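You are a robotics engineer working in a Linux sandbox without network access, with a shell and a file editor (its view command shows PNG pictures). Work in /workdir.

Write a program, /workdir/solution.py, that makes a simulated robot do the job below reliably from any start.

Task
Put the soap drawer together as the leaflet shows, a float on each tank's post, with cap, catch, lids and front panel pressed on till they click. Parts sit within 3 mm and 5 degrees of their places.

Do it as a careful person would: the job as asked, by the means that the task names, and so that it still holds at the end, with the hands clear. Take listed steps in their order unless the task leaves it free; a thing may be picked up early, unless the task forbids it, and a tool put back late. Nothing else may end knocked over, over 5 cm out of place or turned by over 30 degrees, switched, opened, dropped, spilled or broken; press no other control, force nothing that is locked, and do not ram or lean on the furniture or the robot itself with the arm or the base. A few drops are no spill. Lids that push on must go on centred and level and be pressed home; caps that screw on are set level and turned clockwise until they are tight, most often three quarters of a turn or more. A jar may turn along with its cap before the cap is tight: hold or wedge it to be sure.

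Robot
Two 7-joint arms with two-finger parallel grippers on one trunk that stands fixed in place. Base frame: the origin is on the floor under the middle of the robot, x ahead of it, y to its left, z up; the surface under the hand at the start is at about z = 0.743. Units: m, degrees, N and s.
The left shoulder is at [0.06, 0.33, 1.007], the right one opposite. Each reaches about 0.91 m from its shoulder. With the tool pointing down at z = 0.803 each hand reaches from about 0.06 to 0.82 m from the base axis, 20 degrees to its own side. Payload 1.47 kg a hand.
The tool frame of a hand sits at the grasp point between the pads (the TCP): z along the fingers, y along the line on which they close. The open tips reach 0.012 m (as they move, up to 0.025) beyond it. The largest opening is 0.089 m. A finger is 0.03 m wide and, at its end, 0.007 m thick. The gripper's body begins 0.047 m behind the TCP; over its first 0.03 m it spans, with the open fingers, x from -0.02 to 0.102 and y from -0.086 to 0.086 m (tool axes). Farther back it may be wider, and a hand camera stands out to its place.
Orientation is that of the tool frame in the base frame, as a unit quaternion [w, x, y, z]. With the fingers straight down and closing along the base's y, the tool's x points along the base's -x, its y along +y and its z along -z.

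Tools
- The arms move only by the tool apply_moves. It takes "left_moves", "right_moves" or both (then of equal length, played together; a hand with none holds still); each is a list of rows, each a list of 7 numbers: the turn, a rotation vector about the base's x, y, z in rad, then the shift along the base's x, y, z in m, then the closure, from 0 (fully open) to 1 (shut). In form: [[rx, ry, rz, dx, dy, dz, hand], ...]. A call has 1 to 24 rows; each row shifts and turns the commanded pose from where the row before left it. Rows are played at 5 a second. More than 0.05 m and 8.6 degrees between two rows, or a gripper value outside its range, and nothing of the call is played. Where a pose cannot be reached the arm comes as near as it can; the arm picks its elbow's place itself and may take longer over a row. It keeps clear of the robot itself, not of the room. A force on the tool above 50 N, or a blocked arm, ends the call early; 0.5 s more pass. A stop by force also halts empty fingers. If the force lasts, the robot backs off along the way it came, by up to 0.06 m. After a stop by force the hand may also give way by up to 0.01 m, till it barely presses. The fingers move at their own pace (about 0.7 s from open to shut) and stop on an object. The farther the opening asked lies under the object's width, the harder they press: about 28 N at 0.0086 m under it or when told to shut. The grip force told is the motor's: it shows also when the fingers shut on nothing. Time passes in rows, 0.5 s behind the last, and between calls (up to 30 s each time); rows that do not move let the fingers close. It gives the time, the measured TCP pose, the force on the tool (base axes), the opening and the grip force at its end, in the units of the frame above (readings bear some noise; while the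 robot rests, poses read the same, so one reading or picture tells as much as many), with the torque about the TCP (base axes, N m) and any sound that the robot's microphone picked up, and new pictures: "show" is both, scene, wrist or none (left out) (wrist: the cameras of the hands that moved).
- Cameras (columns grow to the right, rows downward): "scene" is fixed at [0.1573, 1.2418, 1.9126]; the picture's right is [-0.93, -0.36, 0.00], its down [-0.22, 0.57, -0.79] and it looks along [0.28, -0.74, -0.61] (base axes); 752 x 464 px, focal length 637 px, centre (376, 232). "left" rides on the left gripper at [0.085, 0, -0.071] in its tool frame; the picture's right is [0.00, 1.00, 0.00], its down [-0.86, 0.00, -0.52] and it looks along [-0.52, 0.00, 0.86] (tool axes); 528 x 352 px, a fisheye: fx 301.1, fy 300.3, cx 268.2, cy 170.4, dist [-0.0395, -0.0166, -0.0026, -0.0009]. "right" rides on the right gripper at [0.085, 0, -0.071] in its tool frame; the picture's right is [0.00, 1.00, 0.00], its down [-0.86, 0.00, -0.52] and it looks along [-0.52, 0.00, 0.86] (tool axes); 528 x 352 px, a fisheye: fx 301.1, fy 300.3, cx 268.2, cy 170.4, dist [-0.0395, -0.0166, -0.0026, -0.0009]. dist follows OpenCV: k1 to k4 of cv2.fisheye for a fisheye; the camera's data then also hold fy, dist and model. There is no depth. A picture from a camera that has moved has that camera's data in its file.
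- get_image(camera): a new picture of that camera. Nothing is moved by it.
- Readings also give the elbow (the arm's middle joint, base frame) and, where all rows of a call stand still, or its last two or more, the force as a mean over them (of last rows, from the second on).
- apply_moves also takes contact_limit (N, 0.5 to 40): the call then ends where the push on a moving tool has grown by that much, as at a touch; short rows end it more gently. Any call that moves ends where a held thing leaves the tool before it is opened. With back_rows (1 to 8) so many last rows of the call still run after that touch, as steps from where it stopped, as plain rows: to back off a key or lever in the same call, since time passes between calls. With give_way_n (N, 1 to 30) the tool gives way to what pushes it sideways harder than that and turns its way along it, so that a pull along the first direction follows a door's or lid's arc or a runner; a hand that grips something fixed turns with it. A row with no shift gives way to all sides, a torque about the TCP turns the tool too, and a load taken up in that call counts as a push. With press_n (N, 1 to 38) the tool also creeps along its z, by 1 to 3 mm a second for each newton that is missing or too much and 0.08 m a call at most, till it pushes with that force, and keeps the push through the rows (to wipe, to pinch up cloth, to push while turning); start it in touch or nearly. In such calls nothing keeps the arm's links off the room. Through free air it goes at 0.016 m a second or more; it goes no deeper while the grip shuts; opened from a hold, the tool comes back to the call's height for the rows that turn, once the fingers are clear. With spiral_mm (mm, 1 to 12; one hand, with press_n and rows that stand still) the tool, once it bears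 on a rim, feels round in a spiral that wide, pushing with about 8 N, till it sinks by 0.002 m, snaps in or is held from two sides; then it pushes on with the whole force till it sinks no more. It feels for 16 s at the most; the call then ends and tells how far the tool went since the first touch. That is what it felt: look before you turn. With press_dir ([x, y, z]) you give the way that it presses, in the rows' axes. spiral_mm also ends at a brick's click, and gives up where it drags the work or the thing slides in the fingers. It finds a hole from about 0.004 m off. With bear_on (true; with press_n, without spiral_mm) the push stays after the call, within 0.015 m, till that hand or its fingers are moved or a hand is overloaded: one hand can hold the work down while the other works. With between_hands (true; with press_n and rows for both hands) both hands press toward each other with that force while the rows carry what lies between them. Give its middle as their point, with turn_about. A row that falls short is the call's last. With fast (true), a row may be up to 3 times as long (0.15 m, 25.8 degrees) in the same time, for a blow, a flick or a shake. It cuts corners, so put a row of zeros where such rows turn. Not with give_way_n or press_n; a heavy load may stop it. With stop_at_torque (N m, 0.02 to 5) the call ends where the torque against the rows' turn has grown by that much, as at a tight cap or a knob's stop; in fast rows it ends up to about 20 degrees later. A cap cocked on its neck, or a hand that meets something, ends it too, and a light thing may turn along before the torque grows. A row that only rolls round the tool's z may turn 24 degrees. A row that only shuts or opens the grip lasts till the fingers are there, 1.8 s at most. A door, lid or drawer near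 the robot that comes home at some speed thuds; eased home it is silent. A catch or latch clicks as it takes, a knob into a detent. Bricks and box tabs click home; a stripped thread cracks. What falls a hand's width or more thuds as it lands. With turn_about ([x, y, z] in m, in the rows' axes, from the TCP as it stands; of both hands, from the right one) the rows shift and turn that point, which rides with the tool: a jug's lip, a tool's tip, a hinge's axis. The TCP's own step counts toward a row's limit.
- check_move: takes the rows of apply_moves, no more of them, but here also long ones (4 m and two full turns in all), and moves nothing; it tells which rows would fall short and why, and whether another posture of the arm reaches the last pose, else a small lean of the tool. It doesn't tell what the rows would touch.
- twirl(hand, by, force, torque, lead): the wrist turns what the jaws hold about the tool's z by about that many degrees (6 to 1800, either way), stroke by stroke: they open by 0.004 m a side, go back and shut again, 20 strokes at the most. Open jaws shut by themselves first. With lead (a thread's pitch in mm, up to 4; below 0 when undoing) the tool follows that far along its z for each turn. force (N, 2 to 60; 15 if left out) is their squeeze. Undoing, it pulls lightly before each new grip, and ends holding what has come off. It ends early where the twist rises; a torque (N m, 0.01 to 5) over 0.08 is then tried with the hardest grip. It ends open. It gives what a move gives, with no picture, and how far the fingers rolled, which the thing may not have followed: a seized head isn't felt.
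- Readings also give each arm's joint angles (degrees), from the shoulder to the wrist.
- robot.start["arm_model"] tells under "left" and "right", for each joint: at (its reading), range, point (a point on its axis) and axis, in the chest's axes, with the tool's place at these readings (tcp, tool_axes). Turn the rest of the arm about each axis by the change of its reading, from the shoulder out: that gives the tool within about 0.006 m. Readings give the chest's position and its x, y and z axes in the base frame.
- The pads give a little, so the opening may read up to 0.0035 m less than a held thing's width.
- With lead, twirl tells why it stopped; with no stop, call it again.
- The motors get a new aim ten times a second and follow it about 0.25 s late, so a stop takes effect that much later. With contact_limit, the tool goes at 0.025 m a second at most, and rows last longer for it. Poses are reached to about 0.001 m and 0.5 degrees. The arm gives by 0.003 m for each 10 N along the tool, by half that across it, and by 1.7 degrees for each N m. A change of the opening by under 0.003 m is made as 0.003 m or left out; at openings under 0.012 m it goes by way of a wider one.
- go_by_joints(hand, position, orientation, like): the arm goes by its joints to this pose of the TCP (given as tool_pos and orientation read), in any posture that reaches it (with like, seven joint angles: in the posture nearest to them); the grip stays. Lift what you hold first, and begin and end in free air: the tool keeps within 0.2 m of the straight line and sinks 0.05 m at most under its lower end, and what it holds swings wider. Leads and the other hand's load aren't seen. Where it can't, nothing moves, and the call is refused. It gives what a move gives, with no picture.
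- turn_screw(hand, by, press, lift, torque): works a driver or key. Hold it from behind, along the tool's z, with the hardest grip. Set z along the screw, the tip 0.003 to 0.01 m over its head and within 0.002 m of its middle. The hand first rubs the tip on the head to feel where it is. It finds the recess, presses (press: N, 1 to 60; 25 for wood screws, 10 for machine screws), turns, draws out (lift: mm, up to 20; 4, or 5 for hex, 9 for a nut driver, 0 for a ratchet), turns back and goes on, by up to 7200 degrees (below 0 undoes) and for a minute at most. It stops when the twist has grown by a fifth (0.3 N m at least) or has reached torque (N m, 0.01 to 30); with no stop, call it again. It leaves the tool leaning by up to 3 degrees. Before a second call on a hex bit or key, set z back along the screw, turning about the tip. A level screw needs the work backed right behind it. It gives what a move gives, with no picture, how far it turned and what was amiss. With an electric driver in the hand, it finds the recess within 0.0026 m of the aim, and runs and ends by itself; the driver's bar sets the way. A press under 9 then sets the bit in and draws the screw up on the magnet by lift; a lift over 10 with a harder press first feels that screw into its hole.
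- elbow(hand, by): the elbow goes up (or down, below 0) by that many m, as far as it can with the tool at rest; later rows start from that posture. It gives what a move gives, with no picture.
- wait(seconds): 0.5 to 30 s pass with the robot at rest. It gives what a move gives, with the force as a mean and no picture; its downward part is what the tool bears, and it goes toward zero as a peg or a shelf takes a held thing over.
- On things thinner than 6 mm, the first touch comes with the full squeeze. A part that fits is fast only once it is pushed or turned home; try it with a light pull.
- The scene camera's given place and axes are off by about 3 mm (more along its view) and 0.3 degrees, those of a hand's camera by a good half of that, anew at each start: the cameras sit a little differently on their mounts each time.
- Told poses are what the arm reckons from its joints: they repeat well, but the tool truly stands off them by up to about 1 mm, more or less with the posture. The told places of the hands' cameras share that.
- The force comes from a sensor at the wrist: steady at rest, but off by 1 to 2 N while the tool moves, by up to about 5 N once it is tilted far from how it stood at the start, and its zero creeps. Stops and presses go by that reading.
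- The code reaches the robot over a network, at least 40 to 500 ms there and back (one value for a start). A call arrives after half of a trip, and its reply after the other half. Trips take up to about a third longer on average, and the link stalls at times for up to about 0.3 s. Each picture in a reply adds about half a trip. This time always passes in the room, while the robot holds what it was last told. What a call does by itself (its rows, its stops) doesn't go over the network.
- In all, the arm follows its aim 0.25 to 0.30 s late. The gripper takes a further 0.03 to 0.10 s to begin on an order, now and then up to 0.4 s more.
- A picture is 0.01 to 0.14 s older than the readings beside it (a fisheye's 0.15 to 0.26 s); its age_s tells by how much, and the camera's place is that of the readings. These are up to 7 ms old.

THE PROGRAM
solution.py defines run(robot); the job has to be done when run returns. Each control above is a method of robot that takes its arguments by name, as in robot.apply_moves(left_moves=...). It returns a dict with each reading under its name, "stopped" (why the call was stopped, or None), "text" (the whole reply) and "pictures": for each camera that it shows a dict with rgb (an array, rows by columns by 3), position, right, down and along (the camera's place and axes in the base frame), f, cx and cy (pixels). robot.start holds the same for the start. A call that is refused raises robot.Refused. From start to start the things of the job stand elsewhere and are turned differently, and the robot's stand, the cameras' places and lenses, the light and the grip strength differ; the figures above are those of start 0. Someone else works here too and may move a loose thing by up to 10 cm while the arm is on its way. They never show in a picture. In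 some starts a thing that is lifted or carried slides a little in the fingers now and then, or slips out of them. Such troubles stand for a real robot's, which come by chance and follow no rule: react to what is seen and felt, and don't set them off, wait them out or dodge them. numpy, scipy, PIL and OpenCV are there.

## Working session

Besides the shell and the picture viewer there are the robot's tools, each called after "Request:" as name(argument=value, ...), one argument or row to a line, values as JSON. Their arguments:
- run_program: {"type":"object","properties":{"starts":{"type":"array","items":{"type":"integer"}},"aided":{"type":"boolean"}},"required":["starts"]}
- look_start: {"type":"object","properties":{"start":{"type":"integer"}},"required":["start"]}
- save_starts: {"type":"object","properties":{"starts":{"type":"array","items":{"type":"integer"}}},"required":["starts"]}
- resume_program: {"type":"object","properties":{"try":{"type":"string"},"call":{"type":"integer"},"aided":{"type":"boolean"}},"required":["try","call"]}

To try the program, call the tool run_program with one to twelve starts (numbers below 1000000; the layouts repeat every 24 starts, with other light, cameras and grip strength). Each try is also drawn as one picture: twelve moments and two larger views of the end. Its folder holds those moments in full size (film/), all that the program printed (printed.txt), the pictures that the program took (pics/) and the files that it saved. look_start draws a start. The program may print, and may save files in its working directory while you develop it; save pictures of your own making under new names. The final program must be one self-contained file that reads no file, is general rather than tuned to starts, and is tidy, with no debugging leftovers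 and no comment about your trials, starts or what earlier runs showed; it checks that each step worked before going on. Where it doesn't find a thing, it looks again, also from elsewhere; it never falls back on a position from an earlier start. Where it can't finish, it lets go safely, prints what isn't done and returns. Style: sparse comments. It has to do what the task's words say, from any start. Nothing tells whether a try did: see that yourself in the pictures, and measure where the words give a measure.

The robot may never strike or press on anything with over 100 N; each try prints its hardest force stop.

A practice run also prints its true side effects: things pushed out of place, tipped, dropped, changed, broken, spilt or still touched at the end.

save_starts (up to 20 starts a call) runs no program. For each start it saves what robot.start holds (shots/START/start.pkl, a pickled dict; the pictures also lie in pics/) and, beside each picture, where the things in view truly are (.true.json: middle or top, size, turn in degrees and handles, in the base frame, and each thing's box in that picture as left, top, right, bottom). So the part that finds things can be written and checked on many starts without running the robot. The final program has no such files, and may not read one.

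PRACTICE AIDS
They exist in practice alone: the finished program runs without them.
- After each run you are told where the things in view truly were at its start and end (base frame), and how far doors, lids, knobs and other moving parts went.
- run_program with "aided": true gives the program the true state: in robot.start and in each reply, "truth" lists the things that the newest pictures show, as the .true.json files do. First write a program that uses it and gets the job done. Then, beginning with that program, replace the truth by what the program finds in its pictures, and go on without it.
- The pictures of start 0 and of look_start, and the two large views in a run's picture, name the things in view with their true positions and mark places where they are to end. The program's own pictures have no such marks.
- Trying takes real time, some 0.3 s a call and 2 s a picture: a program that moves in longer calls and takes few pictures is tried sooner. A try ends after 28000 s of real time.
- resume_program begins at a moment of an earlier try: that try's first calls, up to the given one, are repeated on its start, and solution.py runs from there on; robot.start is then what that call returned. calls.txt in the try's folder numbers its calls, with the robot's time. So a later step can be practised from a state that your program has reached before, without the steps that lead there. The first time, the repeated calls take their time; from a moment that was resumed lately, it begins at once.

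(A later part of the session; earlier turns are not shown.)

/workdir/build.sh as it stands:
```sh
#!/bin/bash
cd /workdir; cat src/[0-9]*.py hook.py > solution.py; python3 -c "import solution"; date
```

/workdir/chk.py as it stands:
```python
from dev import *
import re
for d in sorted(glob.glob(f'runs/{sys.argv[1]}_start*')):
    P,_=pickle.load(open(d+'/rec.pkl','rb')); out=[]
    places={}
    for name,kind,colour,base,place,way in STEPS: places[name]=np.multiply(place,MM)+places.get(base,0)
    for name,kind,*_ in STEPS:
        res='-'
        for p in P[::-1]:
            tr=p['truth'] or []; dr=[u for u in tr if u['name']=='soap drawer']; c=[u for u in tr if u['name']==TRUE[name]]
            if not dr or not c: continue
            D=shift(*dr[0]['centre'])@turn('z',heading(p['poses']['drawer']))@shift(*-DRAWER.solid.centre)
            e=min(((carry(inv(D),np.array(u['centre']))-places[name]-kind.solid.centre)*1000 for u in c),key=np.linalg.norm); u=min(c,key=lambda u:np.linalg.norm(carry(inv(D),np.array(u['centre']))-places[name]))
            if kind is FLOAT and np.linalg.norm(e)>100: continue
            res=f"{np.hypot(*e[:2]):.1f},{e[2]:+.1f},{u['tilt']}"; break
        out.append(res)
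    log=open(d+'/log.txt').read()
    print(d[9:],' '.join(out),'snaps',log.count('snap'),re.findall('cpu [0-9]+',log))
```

```bash
cd /workdir && cat src/70_*.py
```

```text
# ---------------------------------------------------------------- the job

FINGER_PLAY = np.array([1.6, 1.6, 3, 5, 9]) * MM
PECKS = np.array([(0, 0), (1.1, 0), (-1.1, 0), (0, 0.8), (0, -0.8), (2.2, 0), (-2.2, 0),
                  (1, 0.8), (-1, -0.8), (1, -0.8), (-1, 0.8)]) * MM
IN_BAY = np.array([0.5 * MM, 0.5 * MM, 0.2 * MM, 0.002, 0.002, 0.005])
NEARBY = np.array([1.5 * MM] * 3 + [0.03] * 3)


class Job(Bench):
    shunned, crooked = (), False

    def backed(self, tool):
        """The pose behind a grasp from which the open hand sees it and is clear of all things."""
        poses = tool @ pose(p=-np.arange(0.07, 0.16, 0.01)[:, None] * UP)
        return poses[np.argmax(np.r_[self.relief().lift(poses[:-1], hand_points(WIDEST), 8 * MM) < 0, True])]

    def go_behind(self, hand, thing, tool):
        """Go behind a pose at a thing and look; returns that pose, corrected by where the thing is seen."""
        thing.sure = False
        self.park(OTHER[hand])
        views, before = [self.look_from(hand, self.backed(tool))], thing.pose
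        fit = Fit(thing, before, views, self.known(), NEARBY if thing.sigma is ANYHOW else thing.sigma, FAR[1:])
        distance, angle = apart(fit.pose @ shift(*thing.kind.centre), before @ shift(*thing.kind.centre))
        note('behind', thing.name, fit.match, fit.seen, distance / MM, angle)
        if fit.match < 0.4 + 50 * min(distance, 6 * MM):
            thing.pose = None
            self.find_missing(views)
            raise Retry(f'the {thing.name} is not where it was')
        thing.pose = fit.pose
        if distance > 4 * MM or angle > 8:
            raise Retry(f'the {thing.name} has shifted')
        return fit.pose @ inv(before) @ tool

    def close_on(self, hand, thing, tool, grip, opening):
        """From behind the grasp, go round the thing and shut; returns the grip as it came out."""
        arm, behind = self.arms[hand], self.arms[hand].pose
        arm.open(opening)
        arm.follow([tool @ shift(0, 0, -0.05)])
        arm.trim(tool @ shift(0, 0, -0.05), 1)
        points = hand_points(grip.width)
        low = -self.relief(thing).sunk(tool[None], points, 0, [0]).item() - GRAZE
        grazing = low < 1.5 * MM and carry(tool, points)[:, 2].min() < self.table + 9 * MM
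        aim = moved(tool, -(low + 0.3 * MM) * UP) if grazing else tool
        reply = arm.follow([aim], 0.005, contact_limit=7)
        if not reply['stopped']:
            arm.trim(aim, 1)
        elif (inv(tool) @ arm.pose)[2, 3] < -3 * MM:
            note('met', (inv(tool) @ arm.pose)[:3, 3] / MM)
            arm.follow([tool @ shift(0, 0, -0.05), behind])
            raise Retry(f'the fingers met something at the {thing.name}')
        arm.open(0)
        note('gap', arm.gap / MM, grip.width / MM, arm.read('force'))
        if not -4 * MM < arm.gap - grip.width < 3 * MM or arm.gap < 0.8 * MM:
            arm.open(max(opening, arm.gap + 4 * MM))
            arm.follow([tool @ shift(0, 0, -0.05), behind])
            raise Retry(f'the fingers missed the {thing.name}')
        off, grip = inv(tool) @ arm.pose, copy.copy(grip)
        grip.tools = grip.tools @ nudge(np.r_[off[:3, 3], rotvec(off)] * [1, 0, 1, 0, 1, grip.round])
        return grip

    def pick(self, thing, plan):
        arm, grip = self.arms[plan.hand], plan.grip
        tool = self.go_behind(arm.hand, thing, thing.pose @ plan.stance @ grip.tools)
        play = 22 * MM if lean(plan.stance) % 179 > 2 else FINGER_PLAY[self.relief(thing).room(tool[None], grip.width)[0]]
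        self.shunned += (tool,)
        unladen = arm.read('force')[2]
        self.grip = self.close_on(arm.hand, thing, tool, grip, grip.width + 2 * play)
        self.load, self.holder, self.crooked, thing.mounted = thing, arm.hand, False, False
        self.check(arm.step(15 * MM * UP, step=0.008))
        if thing is not self.drawer and unladen - arm.read('force')[2] > 1.3 + 12 * thing.kind.radius:
            self.check(arm.step(-15 * MM * UP, step=0.004, contact_limit=12))
            self.let_go()
            raise Retry(f'something else came up with the {thing.name}')
        self.shunned = self.shunned[:-1]
        self.check_width()

    def check_width(self):
        """Only the width between the pads surely tells the catch's long side from its short one."""
        grip = self.grip
        if self.load.kind is CATCH and grip.width > 23 * MM and abs(self.arms[self.holder].gap - 50 * MM + grip.width) < 0.8 * MM:
            grip.tools, grip.contact = turn('z', 90) @ grip.tools, carry(turn('z', 90), grip.contact)
            grip.width = 50 * MM - grip.width
            self.check(self.link.reading)
            raise Retry(f'the {self.load.name} lay the other way round')

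    def let_go(self):
        """Open the fingers a little and draw them back."""
        arm, thing = self.arms[self.holder], self.load
        self.load = self.holder = None
        arm.open(arm.gap + 2 * FINGER_PLAY[self.relief(thing).room(arm.pose[None], self.grip.width)[0]])
        arm.follow([arm.pose @ shift(0, 0, -back) for back in (0.005, 0.015, 0.035)] + [self.backed(arm.pose)])
        arm.open(WIDEST)

    def measure_load(self, views):
        """Fit how the load sits between the pads; tells whether it was found, and whether that is beyond doubt."""
        thing, grip, tool = self.load, self.grip, self.arms[self.holder].pose
        frame, others = pose(tool[:3, :3], carry(thing.pose, grip.contact)), self.known(thing)
        snug = np.array([0.6 * MM, 0.4 * MM, 0.6 * MM, 0.008, 0.02, 0.04 if grip.round else 0.008])
        slid = np.array([8 * MM, 0.4 * MM, 8 * MM, 0.01, 0.3, 0.3 if grip.round else 0.01])
        score = Shadow(thing, views, thing.centre, others)
        poses = frame @ nudge(RANDOM.normal(size=(1500, 6)) * slid * RANDOM.uniform(0, 1, (1500, 1))) @ inv(frame) @ thing.pose
        fit = Fit(thing, thing.pose, views, others, snug, NEAR, frame)
        loose = best_of(Fit(thing, T, views, others, slid, FAR, frame) for T in (thing.pose, poses[score(poses).argmax()]))
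        has_slid = loose.merit > fit.merit + 4 + 0.04 * fit.seen
        note('load', len(views), fit.match, round(fit.merit), loose.match, round(loose.merit), fit.seen, loose.spread[[0, 2]] / MM, 'SLID' * int(has_slid), *[np.r_[(inv(frame) @ f.pose @ inv(thing.pose) @ frame)[:3, 3] / MM, np.degrees(rotvec(inv(frame) @ f.pose @ inv(thing.pose) @ frame))] for f in (fit, loose)])
        if has_slid or len(views) > 1 and loose.spread[[0, 2]].max() < 0.5 * MM and loose.match > fit.match - 0.01:
            fit = loose
        if fit.match > 0.5:
            thing.pose = fit.pose
            grip.tools, grip.contact = inv(fit.pose) @ tool, carry(inv(fit.pose), frame[:3, 3])
        return fit.match > 0.5, fit.match > 0.6 and not has_slid and loose.spread[[0, 2]].max() < 1.5 * MM

    def pass_over(self, thing, plan):
        giver, taker = self.arms[plan.hand], self.arms[OTHER[plan.hand]]
        self.travel(giver.hand, plan.air @ self.grip.tools)
        # Both hands may meet the flap edge on, so it is first seen from the side.
        if thing.kind is FLAP and (both := self.look_at_load()):
            self.measure_load(both)
            self.park(taker.hand)
            self.travel(giver.hand, plan.air @ self.grip.tools)
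        views = [self.photo(giver.hand)]
        self.measure_load(views)
        taker.opening = WIDEST
        for back in (0.15, 0.08):
            self.travel(taker.hand, thing.pose @ plan.turn @ plan.last_grip.tools @ shift(0, 0, -back))
        try:
            self.crooked = not self.measure_load(views + [self.photo(taker.hand)])[0]
            if self.crooked:
                raise Retry(f'the {thing.name} does not sit in the hand as it should')
            tool = thing.pose @ plan.turn @ plan.last_grip.tools
            grip = self.close_on(taker.hand, thing, tool, plan.last_grip, plan.last_grip.width + 14 * MM)
            giver.open(self.grip.width + 12 * MM)
            self.holder, self.grip = taker.hand, grip
        finally:
            free = giver if self.holder == taker.hand else taker
            free.follow([free.pose @ shift(0, 0, -back) for back in (0.01, 0.03, 0.15)])
            self.park(free.hand)
        self.check_width()

    def set_down(self, T):
        """Lower the load onto the table in this pose."""
        arm, thing = self.arms[self.holder], self.load
        self.travel(arm.hand, moved(T @ self.grip.tools, HEADROOM * UP))
        found = self.measure_load([self.photo(arm.hand)])[0]
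        self.check(arm.follow([moved(T @ self.grip.tools, HEADROOM * UP)]))
        self.check(arm.step(-(HEADROOM + 5 * MM) * UP, step=0.004, contact_limit=4))
        self.let_go()
        thing.sigma = ON_TABLE
        thing.sure = found and apart(thing.pose, T)[0] < 4 * MM and lean(T) < 3

    def put_aside(self):
        thing = self.load
        self.park(OTHER[self.holder])
        spots = self.relief(thing).free_spots(thing.kind.radius, self.drawer)
        poses = np.array([thing.kind.grounded(shift(*spot) @ spun @ moved(thing.pose, -thing.centre), self.table)
                          for spot in spots for spun in ROUND[::3]])
        self.set_down(poses[strain(self.holder, poses @ self.grip.tools).argmin()])
        thing.sure = False

    def line_up(self, thing, place, doubt):
        """Hover over the seat and measure both the load and what it goes on; in doubt the other hand looks too."""
        hand = self.holder
        hover = moved(thing.base.pose @ place @ self.grip.tools, (self.table + HEADROOM - thing.seat[2, 3]) * UP)
        self.travel(hand, hover)
        views = [self.photo(hand)]
        drawer_found = self.track_drawer(views)
        found, clear = self.measure_load(views)
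        both = self.look_at_load() if doubt or not (clear and drawer_found) else []
        if both:
            if self.track_drawer(both[:1]) or drawer_found:
                drawer_found = bool(self.register(both[1]))
            else:
                drawer_found = self.track_drawer(both)
            found = self.measure_load(both)[0] or clear
            self.park(OTHER[hand])
            self.travel(hand, hover)
            if apart(both[0].pose, views[0].pose)[1] > 5:
                views = [self.photo(hand)]
                self.track_drawer(views)
            views.append(both[1])
        if thing.base is not self.drawer:
            fit = Fit(thing.base, thing.base.pose, views, self.known(), IN_BAY)
            note('tank', fit.match, fit.seen, (fit.pose - thing.base.pose)[:3, 3] / MM)
            self.put(thing.base, fit.pose)
        note('TRUTH', thing)
        return found and drawer_found

    def enter(self, thing, place, short):
        """Lower the load till it is short of its seat by that much, feeling for the way in; tells whether it went in."""
        arm, clicks = self.arms[self.holder], self.link.clicks

        def sink():
            self.check(arm.step((short - thing.height - 1.5 * MM) * UP, step=0.003, contact_limit=4))
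            note('sink', thing.off_seat(thing.pose)[0] / MM, arm.read('force'))
            return thing.height < max(0.6 * thing.way_in, short + MM) or self.link.clicks > clicks

        for peck in PECKS if thing.kind is FLAP else PECKS[:1]:
            mouth = moved(thing.base.pose @ shift(*peck, 0) @ place @ self.grip.tools, (thing.way_in + 6 * MM) * UP)
            above = max(arm.pose[2, 3] - mouth[2, 3], 0)
            if above and self.check(arm.follow([moved(mouth, above * UP), mouth], 0.02, contact_limit=10))['stopped']:
                return False
            arm.trim(mouth)
            self.check(self.link.reading)
            if apart(arm.pose, mouth)[1] > 2:
                self.check(arm.step(0.03 * UP))
                raise Retry(f'the arm cannot hold the {thing.name} straight over its place')
            if sink():
                return True
        if thing.kind is FLAP:
            return False
        self.check(arm.rest(4, press_n=9, press_dir=[0, 0, -1], spiral_mm=3))
        note('spiral', thing.off_seat(thing.pose)[0] / MM, arm.read('force'))
        self.check(arm.rest(3, press_n=1, press_dir=[0, 0, -1]))
        return self.link.clicks > clicks or sink()

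    def press(self, arm, forces):
        """Push down ever harder till it clicks, yielding sideways so that the drawer stays put."""
        way = unit(0.25 * unit((SHOULDER[arm.hand] - arm.pose[:3, 3]) * [1, 1, 0]) - UP)
        zero, clicks, rows, yielded = arm.read('force'), self.link.clicks, np.zeros((6, 6)), np.zeros(3)
        for force in forces:
            yielded += rows[0, 3:]
            self.check(arm.play(rows, press_n=force, press_dir=way.tolist()))
            note('press', force, arm.read('force'), self.load.off_seat(self.load.pose)[0] / MM if self.load else '')
            rows[0, 3:] = np.clip((arm.read('force') - zero) * [1, 1, 0], -8, 8) * 0.12 * MM
            if self.link.clicks > clicks:
                break
        rows[0, 3:] = -yielded
        self.check(arm.play(rows, press_n=1, press_dir=way.tolist()))
        note('ease', arm.read('force'))

    def insert(self, thing, plan):
        arm, clicks = self.arms[self.holder], self.link.clicks
        short = thing.off_seat(plan.goal)[0][2]
        place = inv(thing.base.pose) @ moved(plan.goal, -short * UP)
        for doubt in (thing.kind is FLAP, True, True):
            if self.line_up(thing, place, doubt) and self.enter(thing, place, short):
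                break
            self.check(arm.step(8 * MM * UP, step=0.004))
        else:
            self.put_aside()
            raise Retry(f'the {thing.name} did not go in')
        if thing.kind.clicks and self.link.clicks == clicks:
            self.press(arm, (13, 22, 30, 38))
        thing.clicked = self.link.clicks > clicks
        self.let_go()
        self.confirm(thing, arm.hand)

    def lay_tips_on(self, thing, way=0 * UP):
        cost, hand, tool = touch_choice(thing, self.known(thing), self.table, way)
        if cost == np.inf:
            thing.pose = None
            raise Retry(f'the fingers cannot get at the {thing.name}')
        arm, tool = self.arms[hand], self.go_behind(hand, thing, tool)
        arm.open(0)
        arm.follow([moved(tool, 0.05 * UP)])
        arm.trim(moved(tool, 0.05 * UP), 1)
        arm.follow([moved(tool, -0.005 * UP)], 0.004, contact_limit=4)
        note('tips', cost, (arm.pose - tool)[:3, 3] / MM)
        return arm

    def withdraw(self, arm):
        arm.follow([moved(arm.pose, height * UP) for height in (0.005, 0.02, 0.08)])
        arm.open(WIDEST)

    def push_home(self, thing):
        """Press a part that has stopped short of its seat with the finger tips."""
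        arm, clicks = self.lay_tips_on(thing), self.link.clicks
        self.press(arm, (13, 22, 30, 38) if thing.kind.clicks else (6,))
        thing.clicked |= self.link.clicks > clicks
        thing.pushes += 1
        self.withdraw(arm)
        self.confirm(thing, arm.hand)

    def move_aside(self, part):
        plan = Plan(part, self.relief(part), self.drawer, shunned=self.shunned)
        if plan.cost < np.inf:
            self.pick(part, plan)
            self.put_aside()
        return plan.cost < np.inf

    def make_room(self, thing):
        """Move aside a loose part that keeps the fingers from the thing; tells whether there was one."""
        for part in self.parts:
            if part is thing or part.pose is None or part.mounted and part.kind is not FLAP:
                continue
            relief = Relief([other for other in self.known(thing) if other is not part], self.table)
            if (np.linalg.norm(part.centre - thing.centre) < 0.2
                    and np.isfinite(pick_choices(thing, grips_for(thing.kind), relief).best).any() and self.move_aside(part)):
                return True
        return False

    def tip_out(self, thing, vessel):
        """Pour a thing that the fingers can't get at out of a tank or the drawer."""
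        thing.pose, thing.fumbles = None, 2
        for part in self.parts[::-1]:
            if part.mounted and vessel in (part, part.base) and not part.kind.clicks and not self.move_aside(part):
                raise Retry(f'the {part.name} cannot be taken out')
        plan = Pour(vessel, self.relief(vessel), self.relief().free_spots(0.06, self.drawer))
        if plan.cost == np.inf:
            raise Retry(f'the {vessel.name} cannot be tipped')
        note('POUR', vessel.name, plan.cost, plan.hand, 180 - lean(plan.grip.tools), plan.grip.contact / MM, plan.poses[-1][:3, 3] / MM)
        arm, home = self.arms[plan.hand], vessel.pose
        self.pick(vessel, plan)
        try:
            self.travel(arm.hand, plan.poses[0] @ self.grip.tools)
            self.check(arm.follow(plan.poses @ self.grip.tools, 0.004, contact_limit=12))
            self.check(arm.step(HEADROOM * UP, step=0.01))
        finally:
            if self.load:
                self.set_down(home)
            if vessel is self.drawer:
                self.put(vessel, home)

    def drag_free(self, thing):
        """Slide a thing that no grip fits into the open, with the finger tips on top of it."""
        way = way_out(thing, self.known(thing), self.relief(thing))
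        note('drag', way / MM)
        arm = self.lay_tips_on(thing, way)
        arm.step(way, step=0.004, press_n=4, press_dir=[0, 0, -1])
        self.withdraw(arm)
        thing.pose, thing.sure = moved(thing.pose, way), False

    def confirm(self, thing, hand):
        """Look whether a part sits in its place, the right way round; if not, find where it is."""
        thing.pose, thing.sigma, thing.sure = thing.seat, ANYHOW, True
        views = [self.photo(hand)]
        self.track_drawer(views)
        thing.pose = thing.seat
        for more in (True, True, False):
            fit, lead = Fit(thing, thing.seat, views, self.known(), NEARBY / 2), np.inf
            if thing.kind in (TANK, PANEL):
                twin, lead = best_twin(thing, thing.seat, views, self.known(), NEARBY / 2)
                lead *= np.sign(90 - thing.off_seat(twin.pose)[1])
            note('confirm', fit.match, fit.seen, thing.off_seat(fit.pose)[0] / MM, thing.off_seat(fit.pose)[1], lead)
            sits = fit.match > 0.45 if thing.clicked else fit.match > 0.65 and thing.seated(fit.pose)
            if sits and fit.seen > 15 and lead > (CLEAR_LEAD if more else -CLEAR_LEAD):
                break
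            if more:
                views += map(self.register, self.look_at(thing, views, steep=70 if thing.kind is FLOAT else 55))
        else:
            likely, thing.pose = thing.clicked or fit.match > 0.4 and thing.seated(fit.pose), None
            fit = find_part(thing, views, self.known(), self.table, [Fit(thing, fit.pose, views, self.known(), ANYHOW, FAR)])
            if fit:
                self.adopt(thing, fit, views)
            if not (thing.seated(thing.pose) if fit else likely):
                thing.clicked = False
                raise Retry(f'the {thing.name} is not in its place')
            thing.pose = thing.seat
        note('TRUTH', thing)
        if thing.kind.clicks and not thing.clicked and thing.pushes < 2:
            raise Retry(f'the {thing.name} has not clicked')
        thing.mounted = True

    def advance(self, thing):
        """Take the thing one leg of its way."""
        if not (thing.base.mounted or thing.base is self.drawer):
            return self.advance(thing.base)
        if self.load and (self.crooked or self.load is not thing):
            self.put_aside()
        if not self.load:
            if thing.pose is None:
                self.search(thing)
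            if not thing.sure:
                self.inspect(thing)
            way, angle = thing.off_seat(thing.pose)
            if np.hypot(*way[:2]) < 2.5 * MM and angle < 9 and way[2] < 0.8 * thing.way_in and thing.pushes < 2:
                return self.push_home(thing)
            vessels = [other for other in self.known(thing) if thing.lies_in(other) and thing.kind is not TANK]
            thing.fumbles += bool(vessels)
            if vessels and thing.fumbles > 3:
                return self.tip_out(thing, vessels[-1])
        plan = Plan(thing, self.relief(thing), self.drawer, self.load and (self.holder, self.grip), self.shunned)
        if plan.cost == np.inf:
            return self.put_aside() if self.load else self.make_room(thing) or self.drag_free(thing)
        note('PLAN', thing.name, plan.cost, plan.hand, 'seat' if plan.seats else 'table', 'air' * (plan.air is not None), 'tilts', round(180 - lean(thing.pose @ plan.stance @ plan.grip.tools)), plan.goal is not None and round(180 - lean(plan.goal @ plan.last_grip.tools)), 'w', plan.grip.width / MM)
        if not self.load:
            self.pick(thing, plan)
        if plan.air is not None:
            self.pass_over(thing, plan)
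        if plan.seats:
            self.insert(thing, plan)
        elif plan.goal is not None:
            self.set_down(plan.goal)

    def persist(self, step, finished, tries):
        for _ in range(tries):
            try:
                step()
            except Exception as trouble:
                print(f'Trying again: {trouble}.')
            if finished():
                return True
        return False

    def assemble(self):
        if self.persist(self.first_look, lambda: self.drawer.sure, 3):
            while thing := next((part for part in self.parts if not part.mounted), None):
                self.shunned = ()
                if not self.persist(lambda: self.advance(thing), lambda: thing.mounted, 18):
                    break
        if self.load:
            self.persist(self.put_aside, lambda: not self.load, 3)
        for hand in HANDS:
            self.persist(lambda: self.park(hand), lambda: True, 1)
        for thing in self.parts:
            if not thing.mounted:
                print(f'Not done: the {thing.name} is not fitted.')
            elif thing.kind.clicks and not thing.clicked:
                print(f'Not sure: the {thing.name} sits in its place, but no click was heard.')


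def run(robot):
    Job(robot).assemble()
```

```bash
cd /workdir && ./build.sh && cat hook.py | head -60
```

```text
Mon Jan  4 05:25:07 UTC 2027


import pickle, traceback, time
LOG, PICS, JOB = [], [], []
TRUE={'drawer':'soap drawer','siphon cap':'siphon cap','release catch':'release catch','powder flap':'powder flap','blue tank':'blue detergent tank','pink tank':'pink softener tank','float of the blue tank':'tank float','float of the pink tank':'tank float','blue lid':'blue tank lid','pink lid':'pink tank lid','front panel':'drawer front panel'}
def _true(t):
    cand = [u for u in (PICS and PICS[-1]['truth'] or []) if u['name'] == TRUE[t.name]]
    return min(cand, key=lambda u: np.linalg.norm(t.centre - u['centre'])) if cand and t.pose is not None else None
def _f(a):
    if isinstance(a, Thing):
        u, d = _true(a), _true(JOB[0].drawer)
        if not u or not d: return '-'
        e = [(carry(t.pose, t.kind.solid.centre) - v['centre']) / MM for t, v in ((a, u), (JOB[0].drawer, d))]
        return f"rel {_f(e[0] - e[1])} drawer {_f(e[1])} yaw {wrap(u['yaw'] - d['yaw']):.0f} tilt {u['tilt']}"
    if isinstance(a, (float, np.floating)): return f'{a:.2f}'
    if isinstance(a, np.ndarray): return '[' + ' '.join(f'{v:.1f}' for v in a.ravel()).replace('-0.0', '0').replace(' 0.0', ' 0') + ']'
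    return str(a).replace('\n', '|')
def note(*a): LOG.append(f'{JOB[0].link.count:3d} ' + ' '.join(map(_f, a)))
_print = print
def print(*a): _print(*a); note('##', *a)
_call, _photo, _run, _init = Link.call, Bench.photo, run, Bench.__init__
Link.count = 0
TRACE = []
def call(self, name, **k):
    try: r = _call(self, name, **k)
    except Exception as e: note('REFUSED', name, e); raise
    self.count += 1
    TRACE.append((self.count, name, k, r['text']))
    stop = (r['stopped'] or '').split('): ')[-1]
    if stop and 'as much as was asked' not in stop or r.get('heard'): note('   >', stop[:60], r.get('heard') or '')
    return r
def photo(self, hand):
    v = _photo(self, hand)
    PICS.append(dict(v.picture, cam=hand, call=self.link.count, tool=self.arms[hand].pose, gap=self.arms[hand].gap, other=(self.arms[OTHER[hand]].gap, self.arms[OTHER[hand]].pose), truth=self.link.reading.get('truth'),
                     poses={t.name: t.pose for t in self.known()}, table=self.table, load=self.load and (self.load.name, self.holder, {k: v for k, v in self.grip.__dict__.items() if k != 'kind'}), mounted=[t.name for t in self.parts if t.mounted]))
    note('photo', len(PICS) - 1, hand, 'j', self.arms[hand].read('joint angles').round().astype(int).tolist())
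    return v
def init(self, robot): JOB.append(self); _init(self, robot)
Link.call, Bench.photo, Bench.__init__ = call, photo, init
def run(robot):
    t0 = time.process_time()
    try: _run(robot)
    except Exception: _print(traceback.format_exc()[-900:]); note('CRASH', traceback.format_exc()[-300:])
    note('cpu', time.process_time() - t0, 't', JOB[0].link.reading['t'])
    open('log.txt', 'w').write('\n'.join(LOG) + '\n')
    pickle.dump((PICS, {h: (c.mount, c.white) for h, c in JOB[0].cameras.items()}), open('rec.pkl', 'wb'))
    pickle.dump(TRACE, open('trace.pkl', 'wb'))
```

Request:
run_program(
  starts=[92,119,100,101,102,103,104,105,106,107,108,109],
  aided=true,
)

```text
start 92: the program ran to its end; ended at 557 s after 285 calls; force stops 0; side effects: none; picture: runs/020_start92/film.png
truly, at the start (base frame, m): soap drawer middle [0.639, 0.002, 0.772], turned 95.0 degrees; blue detergent tank middle [0.639, 0.206, 0.774], turned -77.0 degrees; tank float middle [0.503, 0.257, 0.754], turned 102.0 degrees; pink softener tank middle [0.557, -0.162, 0.774], turned -84.0 degrees; tank float middle [0.631, -0.366, 0.754], turned 10.0 degrees; powder flap middle [0.702, -0.388, 0.779], turned -93.0 degrees; blue tank lid middle [0.591, -0.248, 0.756], turned -94.0 degrees; pink tank lid middle [0.642, 0.307, 0.756], turned -86.0 degrees; siphon cap middle [0.769, -0.198, 0.763], turned -116.0 degrees; release catch middle [0.671, 0.409, 0.755], turned 140.0 degrees; drawer front panel middle [0.79, 0.254, 0.78], turned -80.0 degrees
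truly, at the end (base frame, m): soap drawer middle [0.638, 0.003, 0.772], turned 96.0 degrees; blue detergent tank middle [0.648, -0.061, 0.781], turned 96.0 degrees; pink softener tank middle [0.635, 0.068, 0.781], turned 96.0 degrees; powder flap middle [0.646, 0.003, 0.782], turned 95.0 degrees; blue tank lid middle [0.654, -0.06, 0.815], turned -84.0 degrees; pink tank lid middle [0.641, 0.069, 0.815], turned -84.0 degrees; siphon cap middle [0.562, -0.005, 0.778], turned -53.0 degrees; release catch middle [0.536, 0.063, 0.794], turned 95.0 degrees; drawer front panel middle [0.738, 0.013, 0.788], turned 96.0 degrees; slotted rest middle [0.7, -0.388, 0.753], turned -93.0 degrees; pillar candle middle [0.968, 0.555, 0.805], turned -78.0 degrees

start 119: the program ran to its end; ended at 899 s after 371 calls; force stops 0; side effects: none; picture: runs/020_start119/film.png
truly, at the start (base frame, m): soap drawer middle [0.579, 0.265, 0.774], turned 76.0 degrees; blue detergent tank middle [0.546, 0.458, 0.776], turned -72.0 degrees; tank float middle [0.571, 0.625, 0.756], turned 88.0 degrees; pink softener tank middle [0.605, 0.068, 0.776], turned -78.0 degrees; tank float middle [0.633, -0.113, 0.756], turned 96.0 degrees; powder flap middle [0.801, -0.083, 0.781], turned -87.0 degrees; blue tank lid middle [0.64, -0.011, 0.758], turned -87.0 degrees; pink tank lid middle [0.519, 0.555, 0.758], turned -88.0 degrees; siphon cap middle [0.762, 0.097, 0.765], turned 13.0 degrees; release catch middle [0.549, 0.671, 0.757], turned -103.0 degrees; drawer front panel middle [0.709, 0.576, 0.758], turned -121.0 degrees; slotted rest middle [0.799, -0.083, 0.755], turned -87.0 degrees
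truly, at the end (base frame, m): soap drawer middle [0.579, 0.269, 0.774], turned 78.0 degrees; blue detergent tank middle [0.568, 0.204, 0.783], turned 78.0 degrees; pink softener tank middle [0.596, 0.332, 0.783], turned 77.0 degrees; powder flap middle [0.587, 0.267, 0.784], turned 78.0 degrees; blue tank lid middle [0.574, 0.203, 0.817], turned -102.0 degrees; pink tank lid middle [0.602, 0.33, 0.817], turned -103.0 degrees; siphon cap middle [0.504, 0.285, 0.78], turned 13.0 degrees; release catch middle [0.501, 0.358, 0.796], turned 77.0 degrees; drawer front panel middle [0.677, 0.247, 0.79], turned 78.0 degrees; pillar candle middle [0.885, 0.852, 0.807], turned -71.0 degrees; leaflet middle [0.89, 0.327, 0.88], turned -85.0 degrees

start 100: the program ran to its end; ended at 648 s after 295 calls; force stops 0; side effects: none; picture: runs/020_start100/film.png
truly, at the start (base frame, m): soap drawer middle [0.609, -0.078, 0.772], turned -92.0 degrees; blue detergent tank middle [0.562, 0.116, 0.774], turned -73.0 degrees; tank float middle [0.622, 0.316, 0.754], turned 82.0 degrees; pink softener tank middle [0.611, -0.261, 0.774], turned -94.0 degrees; tank float middle [0.497, -0.439, 0.754], turned 118.0 degrees; powder flap middle [0.776, -0.427, 0.779], turned -68.0 degrees; blue tank lid middle [0.624, -0.366, 0.756], turned -94.0 degrees; pink tank lid middle [0.598, 0.208, 0.756], turned -85.0 degrees; siphon cap middle [0.739, -0.266, 0.771], turned 88.0 degrees; release catch middle [0.521, 0.341, 0.755], turned 29.0 degrees; drawer front panel middle [0.723, 0.233, 0.78], turned -80.0 degrees; slotted rest middle [0.775, -0.428, 0.753], turned -68.0 degrees
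truly, at the end (base frame, m): soap drawer middle [0.609, -0.079, 0.772], turned -92.0 degrees; blue detergent tank middle [0.608, -0.014, 0.781], turned -92.0 degrees; pink softener tank middle [0.603, -0.144, 0.781], turned -92.0 degrees; powder flap middle [0.6, -0.079, 0.782], turned 88.0 degrees; blue tank lid middle [0.602, -0.013, 0.815], turned -92.0 degrees; pink tank lid middle [0.597, -0.144, 0.815], turned -92.0 degrees; siphon cap middle [0.686, -0.081, 0.778], turned 144.0 degrees; release catch middle [0.702, -0.152, 0.794], turned -92.0 degrees; drawer front panel middle [0.509, -0.076, 0.788], turned -92.0 degrees; slotted rest middle [0.775, -0.427, 0.753], turned -67.0 degrees; trinket dish middle [0.964, -0.601, 0.757], turned -100.0 degrees

start 101: the program ran to its end; ended at 613 s after 293 calls; force stops 0; side effects: none; picture: runs/020_start101/film.png
truly, at the start (base frame, m): soap drawer middle [0.639, 0.141, 0.771], turned -94.0 degrees; blue detergent tank middle [0.557, 0.325, 0.773], turned -107.0 degrees; tank float middle [0.563, 0.552, 0.753], turned 125.0 degrees; pink softener tank middle [0.581, -0.048, 0.773], turned -94.0 degrees; tank float middle [0.474, -0.248, 0.753], turned 103.0 degrees; powder flap middle [0.667, -0.256, 0.778], turned -103.0 degrees; blue tank lid middle [0.532, -0.123, 0.755], turned -90.0 degrees; pink tank lid middle [0.617, 0.419, 0.755], turned -88.0 degrees; siphon cap middle [0.672, -0.133, 0.762], turned 80.0 degrees; release catch middle [0.665, 0.476, 0.754], turned -97.0 degrees; drawer front panel middle [0.774, 0.416, 0.779], turned -95.0 degrees; slotted rest middle [0.665, -0.256, 0.752], turned -103.0 degrees
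truly, at the end (base frame, m): soap drawer middle [0.629, 0.151, 0.771], turned -93.0 degrees; blue detergent tank middle [0.629, 0.216, 0.78], turned -93.0 degrees; pink softener tank middle [0.623, 0.087, 0.78], turned -93.0 degrees; powder flap middle [0.621, 0.151, 0.781], turned 87.0 degrees; blue tank lid middle [0.623, 0.216, 0.814], turned 87.0 degrees; pink tank lid middle [0.617, 0.087, 0.814], turned 87.0 degrees; siphon cap middle [0.706, 0.147, 0.777], turned -107.0 degrees; release catch middle [0.721, 0.076, 0.793], turned -93.0 degrees; drawer front panel middle [0.529, 0.156, 0.787], turned -93.0 degrees; slotted rest middle [0.666, -0.256, 0.752], turned -104.0 degrees; pillar candle middle [0.992, 0.665, 0.804], turned -79.0 degrees

start 102: the program ran to its end; ended at 615 s after 302 calls; force stops 0; side effects: none; picture: runs/020_start102/film.png
truly, at the start (base frame, m): soap drawer middle [0.598, -0.027, 0.766], turned -95.0 degrees; blue detergent tank middle [0.58, 0.165, 0.768], turned -87.0 degrees; tank float middle [0.658, 0.316, 0.748], turned 179.0 degrees; pink softener tank middle [0.505, -0.188, 0.768], turned -109.0 degrees; tank float middle [0.506, -0.381, 0.748], turned 65.0 degrees; powder flap middle [0.712, -0.363, 0.773], turned -128.0 degrees; blue tank lid middle [0.551, -0.317, 0.75], turned -89.0 degrees; pink tank lid middle [0.576, 0.245, 0.75], turned -93.0 degrees; siphon cap middle [0.734, -0.26, 0.757], turned -176.0 degrees; release catch middle [0.678, 0.372, 0.749], turned -105.0 degrees; drawer front panel middle [0.733, 0.268, 0.774], turned -89.0 degrees
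truly, at the end (base frame, m): soap drawer middle [0.597, -0.027, 0.766], turned -95.0 degrees; blue detergent tank middle [0.6, 0.038, 0.775], turned -95.0 degrees; pink softener tank middle [0.588, -0.091, 0.775], turned -95.0 degrees; powder flap middle [0.589, -0.026, 0.776], turned 85.0 degrees; blue tank lid middle [0.594, 0.038, 0.809], turned 85.0 degrees; pink tank lid middle [0.582, -0.09, 0.809], turned -95.0 degrees; siphon cap middle [0.674, -0.034, 0.772], turned -19.0 degrees; release catch middle [0.686, -0.105, 0.788], turned -95.0 degrees; drawer front panel middle [0.498, -0.018, 0.782], turned -96.0 degrees; slotted rest middle [0.712, -0.363, 0.747], turned -128.0 degrees; trinket dish middle [0.922, -0.572, 0.751], turned -104.0 degrees

start 103: the program ran to its end; ended at 669 s after 337 calls; force stops 0; side effects: none; picture: runs/020_start103/film.png
truly, at the start (base frame, m): soap drawer middle [0.658, -0.009, 0.766], turned 86.0 degrees; blue detergent tank middle [0.651, 0.189, 0.768], turned -84.0 degrees; tank float middle [0.526, 0.37, 0.748], turned -44.0 degrees; pink softener tank middle [0.631, -0.196, 0.768], turned -83.0 degrees; tank float middle [0.634, -0.262, 0.748], turned 103.0 degrees; powder flap middle [0.764, -0.394, 0.773], turned -51.0 degrees; blue tank lid middle [0.749, -0.276, 0.75], turned -82.0 degrees; pink tank lid middle [0.579, 0.269, 0.75], turned -97.0 degrees; siphon cap middle [0.813, -0.198, 0.765], turned 82.0 degrees; release catch middle [0.713, 0.395, 0.749], turned 26.0 degrees; drawer front panel middle [0.775, 0.353, 0.774], turned -87.0 degrees; slotted rest middle [0.763, -0.395, 0.747], turned -51.0 degrees
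truly, at the end (base frame, m): soap drawer middle [0.66, -0.004, 0.766], turned 85.0 degrees; blue detergent tank middle [0.657, -0.07, 0.775], turned 85.0 degrees; pink softener tank middle [0.669, 0.061, 0.775], turned 85.0 degrees; powder flap middle [0.668, -0.005, 0.776], turned 85.0 degrees; blue tank lid middle [0.663, -0.07, 0.809], turned -95.0 degrees; pink tank lid middle [0.675, 0.06, 0.809], turned 85.0 degrees; siphon cap middle [0.583, 0.003, 0.772], turned -172.0 degrees; release catch middle [0.571, 0.074, 0.788], turned -94.0 degrees; drawer front panel middle [0.76, -0.013, 0.782], turned 85.0 degrees; slotted rest middle [0.762, -0.396, 0.747], turned -52.0 degrees; pillar candle middle [0.962, 0.595, 0.799], turned -72.0 degrees
Trying again: the blue tank is not where it was.
Trying again: the pink tank slipped out of the fingers.
Trying again: the front panel is not where it was.

start 104: the program ran to its end; ended at 683 s after 309 calls; force stops 0; side effects: none; picture: runs/020_start104/film.png
truly, at the start (base frame, m): soap drawer middle [0.637, 0.09, 0.764], turned -83.0 degrees; blue detergent tank middle [0.57, 0.254, 0.766], turned -84.0 degrees; tank float middle [0.448, 0.425, 0.746], turned 9.0 degrees; pink softener tank middle [0.645, -0.108, 0.766], turned -82.0 degrees; tank float middle [0.589, -0.298, 0.746], turned 83.0 degrees; powder flap middle [0.694, -0.296, 0.771], turned -71.0 degrees; blue tank lid middle [0.637, -0.198, 0.748], turned -78.0 degrees; pink tank lid middle [0.606, 0.381, 0.748], turned -90.0 degrees; siphon cap middle [0.845, -0.103, 0.763], turned 89.0 degrees; release catch middle [0.683, 0.501, 0.747], turned -85.0 degrees; drawer front panel middle [0.731, 0.372, 0.772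], turned -81.0 degrees; slotted rest middle [0.692, -0.297, 0.745], turned -71.0 degrees
truly, at the end (base frame, m): soap drawer middle [0.634, 0.09, 0.764], turned -86.0 degrees; blue detergent tank middle [0.628, 0.155, 0.773], turned -86.0 degrees; pink softener tank middle [0.635, 0.025, 0.773], turned -86.0 degrees; powder flap middle [0.626, 0.09, 0.774], turned -86.0 degrees; blue tank lid middle [0.622, 0.155, 0.808], turned -87.0 degrees; pink tank lid middle [0.629, 0.025, 0.808], turned -86.0 degrees; siphon cap middle [0.711, 0.095, 0.771], turned 82.0 degrees; release catch middle [0.734, 0.026, 0.787], turned -86.0 degrees; drawer front panel middle [0.534, 0.084, 0.781], turned -87.0 degrees; pillar candle middle [0.915, 0.666, 0.797], turned -71.0 degrees; slotted rest middle [0.692, -0.297, 0.745], turned -70.0 degrees
Trying again: the pink lid slipped out of the fingers.

start 105: the program ran to its end; ended at 729 s after 321 calls; force stops 0; side effects: none; picture: runs/020_start105/film.png
truly, at the start (base frame, m): soap drawer middle [0.695, -0.027, 0.777], turned 168.0 degrees; blue detergent tank middle [0.662, 0.184, 0.779], turned -100.0 degrees; tank float middle [0.727, 0.385, 0.759], turned 96.0 degrees; pink softener tank middle [0.619, -0.204, 0.779], turned -93.0 degrees; tank float middle [0.493, -0.382, 0.759], turned -16.0 degrees; powder flap middle [0.777, -0.417, 0.784], turned -86.0 degrees; blue tank lid middle [0.619, -0.293, 0.761], turned -81.0 degrees; pink tank lid middle [0.704, 0.27, 0.761], turned -110.0 degrees; siphon cap middle [0.749, -0.288, 0.776], turned 81.0 degrees; release catch middle [0.589, 0.303, 0.76], turned 121.0 degrees; drawer front panel middle [0.866, 0.23, 0.785],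 turned -86.0 degrees
truly, at the end (base frame, m): soap drawer middle [0.686, -0.022, 0.777], turned 166.0 degrees; blue detergent tank middle [0.75, -0.036, 0.786], turned 166.0 degrees; pink softener tank middle [0.624, -0.003, 0.786], turned 165.0 degrees; powder flap middle [0.689, -0.014, 0.787], turned -14.0 degrees; blue tank lid middle [0.752, -0.03, 0.82], turned -14.0 degrees; pink tank lid middle [0.626, 0.003, 0.82], turned 165.0 degrees; siphon cap middle [0.667, -0.096, 0.783], turned 84.0 degrees; release catch middle [0.595, -0.097, 0.799], turned 166.0 degrees; drawer front panel middle [0.711, 0.075, 0.793], turned 166.0 degrees; slotted rest middle [0.776, -0.417, 0.758], turned -86.0 degrees; trinket dish middle [0.975, -0.575, 0.762], turned -108.0 degrees
Trying again: the fingers missed the release catch.

start 106: the program ran to its end; ended at 675 s after 340 calls; force stops 0; side effects: none; picture: runs/020_start106/film.png
truly, at the start (base frame, m): soap drawer middle [0.591, 0.143, 0.767], turned 1.0 degrees; blue detergent tank middle [0.555, 0.311, 0.769], turned -84.0 degrees; tank float middle [0.536, 0.509, 0.749], turned 115.0 degrees; pink softener tank middle [0.511, -0.067, 0.769], turned -117.0 degrees; tank float middle [0.587, -0.273, 0.749], turned 59.0 degrees; powder flap middle [0.723, -0.212, 0.774], turned -82.0 degrees; blue tank lid middle [0.531, -0.194, 0.751], turned -89.0 degrees; pink tank lid middle [0.512, 0.41, 0.751], turned -84.0 degrees; siphon cap middle [0.706, -0.108, 0.766], turned 86.0 degrees; release catch middle [0.65, 0.413, 0.75], turned -112.0 degrees; drawer front panel middle [0.723, 0.374, 0.775], turned -93.0 degrees; slotted rest middle [0.721, -0.213, 0.748], turned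 -82.0 degrees
truly, at the end (base frame, m): soap drawer middle [0.585, 0.146, 0.767], turned -1.0 degrees; blue detergent tank middle [0.52, 0.145, 0.776], turned -1.0 degrees; pink softener tank middle [0.65, 0.141, 0.776], turned -1.0 degrees; powder flap middle [0.585, 0.138, 0.777], turned 179.0 degrees; blue tank lid middle [0.52, 0.139, 0.81], turned -1.0 degrees; pink tank lid middle [0.65, 0.135, 0.81], turned 179.0 degrees; siphon cap middle [0.587, 0.223, 0.773], turned 49.0 degrees; release catch middle [0.657, 0.24, 0.789], turned -1.0 degrees; drawer front panel middle [0.583, 0.046, 0.783], turned -1.0 degrees; pillar candle middle [0.947, 0.646, 0.799], turned -78.0 degrees; trinket dish middle [0.939, -0.434, 0.752], turned -102.0 degrees; slotted rest middle [0.722, -0.213, 0.748], turned -83.0 degrees
Trying again: the fingers missed the blue tank.
Trying again: the float of the pink tank slipped out of the fingers.

start 107: the program ran to its end; ended at 634 s after 335 calls; force stops 0; side effects: none; picture: runs/020_start107/film.png
truly, at the start (base frame, m): soap drawer middle [0.665, -0.025, 0.771], turned -96.0 degrees; blue detergent tank middle [0.604, 0.166, 0.773], turned -74.0 degrees; tank float middle [0.588, 0.408, 0.753], turned -77.0 degrees; pink softener tank middle [0.576, -0.198, 0.773], turned -101.0 degrees; tank float middle [0.466, -0.349, 0.753], turned 2.0 degrees; powder flap middle [0.758, -0.394, 0.778], turned -83.0 degrees; blue tank lid middle [0.591, -0.283, 0.755], turned -103.0 degrees; pink tank lid middle [0.685, 0.263, 0.755], turned 93.0 degrees; siphon cap middle [0.74, -0.208, 0.77], turned 89.0 degrees; release catch middle [0.733, 0.356, 0.754], turned -112.0 degrees; drawer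 front panel middle [0.832, 0.259, 0.779], turned -85.0 degrees
truly, at the end (base frame, m): soap drawer middle [0.659, -0.028, 0.771], turned -98.0 degrees; blue detergent tank middle [0.665, 0.037, 0.78], turned -98.0 degrees; pink softener tank middle [0.648, -0.092, 0.78], turned -98.0 degrees; powder flap middle [0.651, -0.026, 0.781], turned 82.0 degrees; blue tank lid middle [0.659, 0.038, 0.814], turned -98.0 degrees; pink tank lid middle [0.642, -0.091, 0.814], turned 82.0 degrees; siphon cap middle [0.735, -0.039, 0.777], turned 169.0 degrees; release catch middle [0.744, -0.111, 0.793], turned -98.0 degrees; drawer front panel middle [0.56, -0.014, 0.787], turned -98.0 degrees; slotted rest middle [0.757, -0.394, 0.752], turned -81.0 degrees; trinket dish middle [0.949, -0.597, 0.756], turned -108.0 degrees
Trying again: the blue tank slipped out of the fingers.
Trying again: the pink tank slipped out of the fingers.

start 108: the program ran to its end; ended at 525 s after 277 calls; force stops 0; side effects: none; picture: runs/020_start108/film.png
truly, at the start (base frame, m): soap drawer middle [0.63, 0.11, 0.757], turned -89.0 degrees; blue detergent tank middle [0.594, 0.291, 0.759], turned -94.0 degrees; tank float middle [0.659, 0.482, 0.739], turned 81.0 degrees; pink softener tank middle [0.593, -0.094, 0.759], turned -100.0 degrees; tank float middle [0.498, -0.299, 0.739], turned 54.0 degrees; powder flap middle [0.805, -0.257, 0.764], turned -96.0 degrees; blue tank lid middle [0.583, -0.19, 0.741], turned -86.0 degrees; pink tank lid middle [0.513, 0.376, 0.741], turned -84.0 degrees; siphon cap middle [0.782, -0.118, 0.756], turned 91.0 degrees; release catch middle [0.602, 0.448, 0.74], turned -93.0 degrees; drawer front panel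 middle [0.739, 0.356, 0.765], turned -89.0 degrees
truly, at the end (base frame, m): soap drawer middle [0.629, 0.11, 0.757], turned -89.0 degrees; blue detergent tank middle [0.626, 0.175, 0.766], turned -89.0 degrees; pink softener tank middle [0.627, 0.045, 0.766], turned -89.0 degrees; powder flap middle [0.621, 0.109, 0.767], turned -89.0 degrees; blue tank lid middle [0.62, 0.175, 0.801], turned -90.0 degrees; pink tank lid middle [0.621, 0.045, 0.801], turned -89.0 degrees; siphon cap middle [0.706, 0.111, 0.764], turned 79.0 degrees; release catch middle [0.726, 0.041, 0.78], turned -90.0 degrees; drawer front panel middle [0.529, 0.109, 0.774], turned -89.0 degrees; pillar candle middle [0.964, 0.638, 0.79], turned -77.0 degrees

start 109: the program ran to its end; ended at 677 s after 310 calls; force stops 0; side effects: none; picture: runs/020_start109/film.png
truly, at the start (base frame, m): soap drawer middle [0.647, 0.036, 0.769], turned -32.0 degrees; blue detergent tank middle [0.582, 0.223, 0.771], turned -86.0 degrees; tank float middle [0.489, 0.301, 0.751], turned -95.0 degrees; pink softener tank middle [0.629, -0.166, 0.771], turned -95.0 degrees; tank float middle [0.629, -0.382, 0.751], turned 120.0 degrees; powder flap middle [0.724, -0.369, 0.776], turned -55.0 degrees; blue tank lid middle [0.636, -0.252, 0.753], turned -91.0 degrees; pink tank lid middle [0.6, 0.315, 0.753], turned -76.0 degrees; siphon cap middle [0.789, -0.231, 0.768], turned 128.0 degrees; release catch middle [0.629, 0.383, 0.752], turned -85.0 degrees; drawer front panel middle [0.742, 0.358, 0.777], turned -97.0 degrees; slotted rest middle [0.722, -0.37, 0.75], turned -55.0 degrees
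truly, at the end (base frame, m): soap drawer middle [0.65, 0.035, 0.769], turned -30.0 degrees; blue detergent tank middle [0.591, 0.065, 0.778], turned -30.0 degrees; pink softener tank middle [0.704, 0.0, 0.778], turned -30.0 degrees; powder flap middle [0.645, 0.029, 0.779], turned -30.0 degrees; blue tank lid middle [0.588, 0.06, 0.812], turned -30.0 degrees; pink tank lid middle [0.701, -0.005, 0.812], turned 150.0 degrees; siphon cap middle [0.688, 0.102, 0.775], turned 138.0 degrees; release catch middle [0.758, 0.083, 0.791], turned 148.0 degrees; drawer front panel middle [0.6, -0.051, 0.785], turned -30.0 degrees; slotted rest middle [0.722, -0.37, 0.75], turned -55.0 degrees; pillar candle middle [0.948, 0.594, 0.801], turned -75.0 degrees
```

```bash
cd /workdir && python3 chk.py 020 && python3 fl.py 020; for s in 92 119; do cat runs/020_start$s/printed.txt; done; grep -n "PLAN\|##\|thud" runs/020_start119/log.txt
```

```text
start100 0.1,-0.3,0 0.6,+0.5,0 1.3,-0.3,2 0.1,-0.3,0 1.3,-0.3,0 0.3,+1.2,0 1.3,+1.2,0 0.8,-0.3,0 1.3,-0.3,0 0.3,-0.3,0 snaps 5 ['cpu 43']
start101 0.2,-0.3,0 0.4,+0.5,0 0.5,-0.3,0 0.6,-0.3,0 0.8,-0.3,0 0.7,+1.2,0 1.4,+1.2,0 0.7,-0.3,0 0.6,-0.3,0 0.5,-0.3,0 snaps 5 ['cpu 45']
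start102 0.3,-0.3,0 0.6,+0.5,0 0.4,-0.3,0 0.1,-0.3,0 0.5,-0.3,0 0.7,+1.2,0 1.1,+1.2,0 0.5,-0.3,0 0.9,-0.3,0 0.4,-0.3,0 snaps 5 ['cpu 50']
start103 0.8,-0.3,0 0.6,+0.5,0 0.5,-0.3,0 1.1,-0.3,0 0.9,-0.3,0 0.8,+1.2,0 1.3,+1.2,0 0.8,-0.3,0 0.8,-0.3,0 1.0,-0.3,0 snaps 5 ['cpu 50']
start104 0.6,+0.7,0 0.9,+1.5,0 0.5,-0.3,1 0.7,-0.3,0 0.2,-0.3,0 0.7,+1.2,0 0.9,+1.2,0 0.9,+0.7,0 0.4,+0.7,0 0.5,+0.7,0 snaps 5 ['cpu 46']
start105 0.6,-0.3,0 0.5,+0.5,0 1.2,-0.3,0 0.9,-0.3,0 0.4,-0.3,0 0.8,+1.2,0 0.8,+1.2,0 1.0,-0.3,0 0.9,-0.3,0 0.5,-0.3,0 snaps 5 ['cpu 51']
start106 0.4,-0.3,0 0.1,+0.5,0 0.3,-0.3,0 0.6,-0.3,0 0.8,-0.3,0 0.8,+1.2,0 0.9,+1.2,0 0.6,-0.3,0 0.8,-0.3,0 0.2,-0.3,0 snaps 5 ['cpu 54']
start107 0.3,-0.3,0 0.3,+0.5,0 1.0,-0.3,0 0.4,-0.3,0 1.0,-0.3,0 1.0,+1.2,0 0.3,+1.2,0 0.5,-0.3,0 1.0,-0.3,0 0.2,-0.3,0 snaps 5 ['cpu 55']
start108 0.1,+0.7,0 0.6,+1.5,0 0.9,-0.3,0 0.8,-0.3,0 0.0,-0.3,0 0.4,+1.2,0 1.1,+1.2,0 0.8,+0.7,0 0.1,+0.7,0 0.5,+0.7,0 snaps 5 ['cpu 47']
start109 0.5,-0.3,0 0.5,+0.5,0 1.3,-0.3,0 1.2,-0.3,0 0.9,-0.3,0 1.2,+1.2,0 0.4,+1.2,0 1.3,-0.3,0 0.9,-0.3,0 0.5,-0.3,0 snaps 5 ['cpu 53']
start119 0.4,-0.3,0 0.6,+0.5,0 0.6,-0.3,1 0.9,-0.3,0 0.4,-0.3,0 0.8,+1.2,0 0.8,+1.2,0 0.6,-0.3,0 0.9,-0.3,0 1.0,-0.3,0 snaps 5 ['cpu 69']
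start92 0.8,-0.3,0 0.4,+0.5,0 0.8,-0.3,0 0.8,-0.3,0 0.5,-0.3,0 0.7,+1.2,0 0.4,+1.2,0 1.1,-0.3,0 0.7,-0.3,0 0.7,-0.3,0 snaps 5 ['cpu 44']
11: 25 PLAN siphon cap 4.99 left seat  tilts 30 45 w 15.60
38: 64 PLAN release catch 0.36 left seat  tilts 0 0 w 24.00
60: 94 PLAN powder flap 9.95 right table air tilts 25 False w 73.00
73:123 PLAN powder flap 4.93 left seat air tilts 61 30 w 2.60
97:161 PLAN blue tank 3.54 left seat  tilts 0 0 w 2.20
110:181 PLAN pink tank 0.40 left seat  tilts 7 7 w 49.00
128:207 PLAN float of the blue tank 1.56 left seat  tilts 0 0 w 28.00
142:230 PLAN float of the pink tank 2.28 left seat  tilts 8 7 w 28.00
156:252 PLAN blue lid 0.00 left seat  tilts 0 0 w 31.60
174:274 PLAN pink lid 0.00 left seat  tilts 0 0 w 31.60
195:302 PLAN front panel 5.74 left table air tilts 8 8 w 70.00
206:333 PLAN front panel 0.15 left seat  tilts 1 0 w 20.40
```

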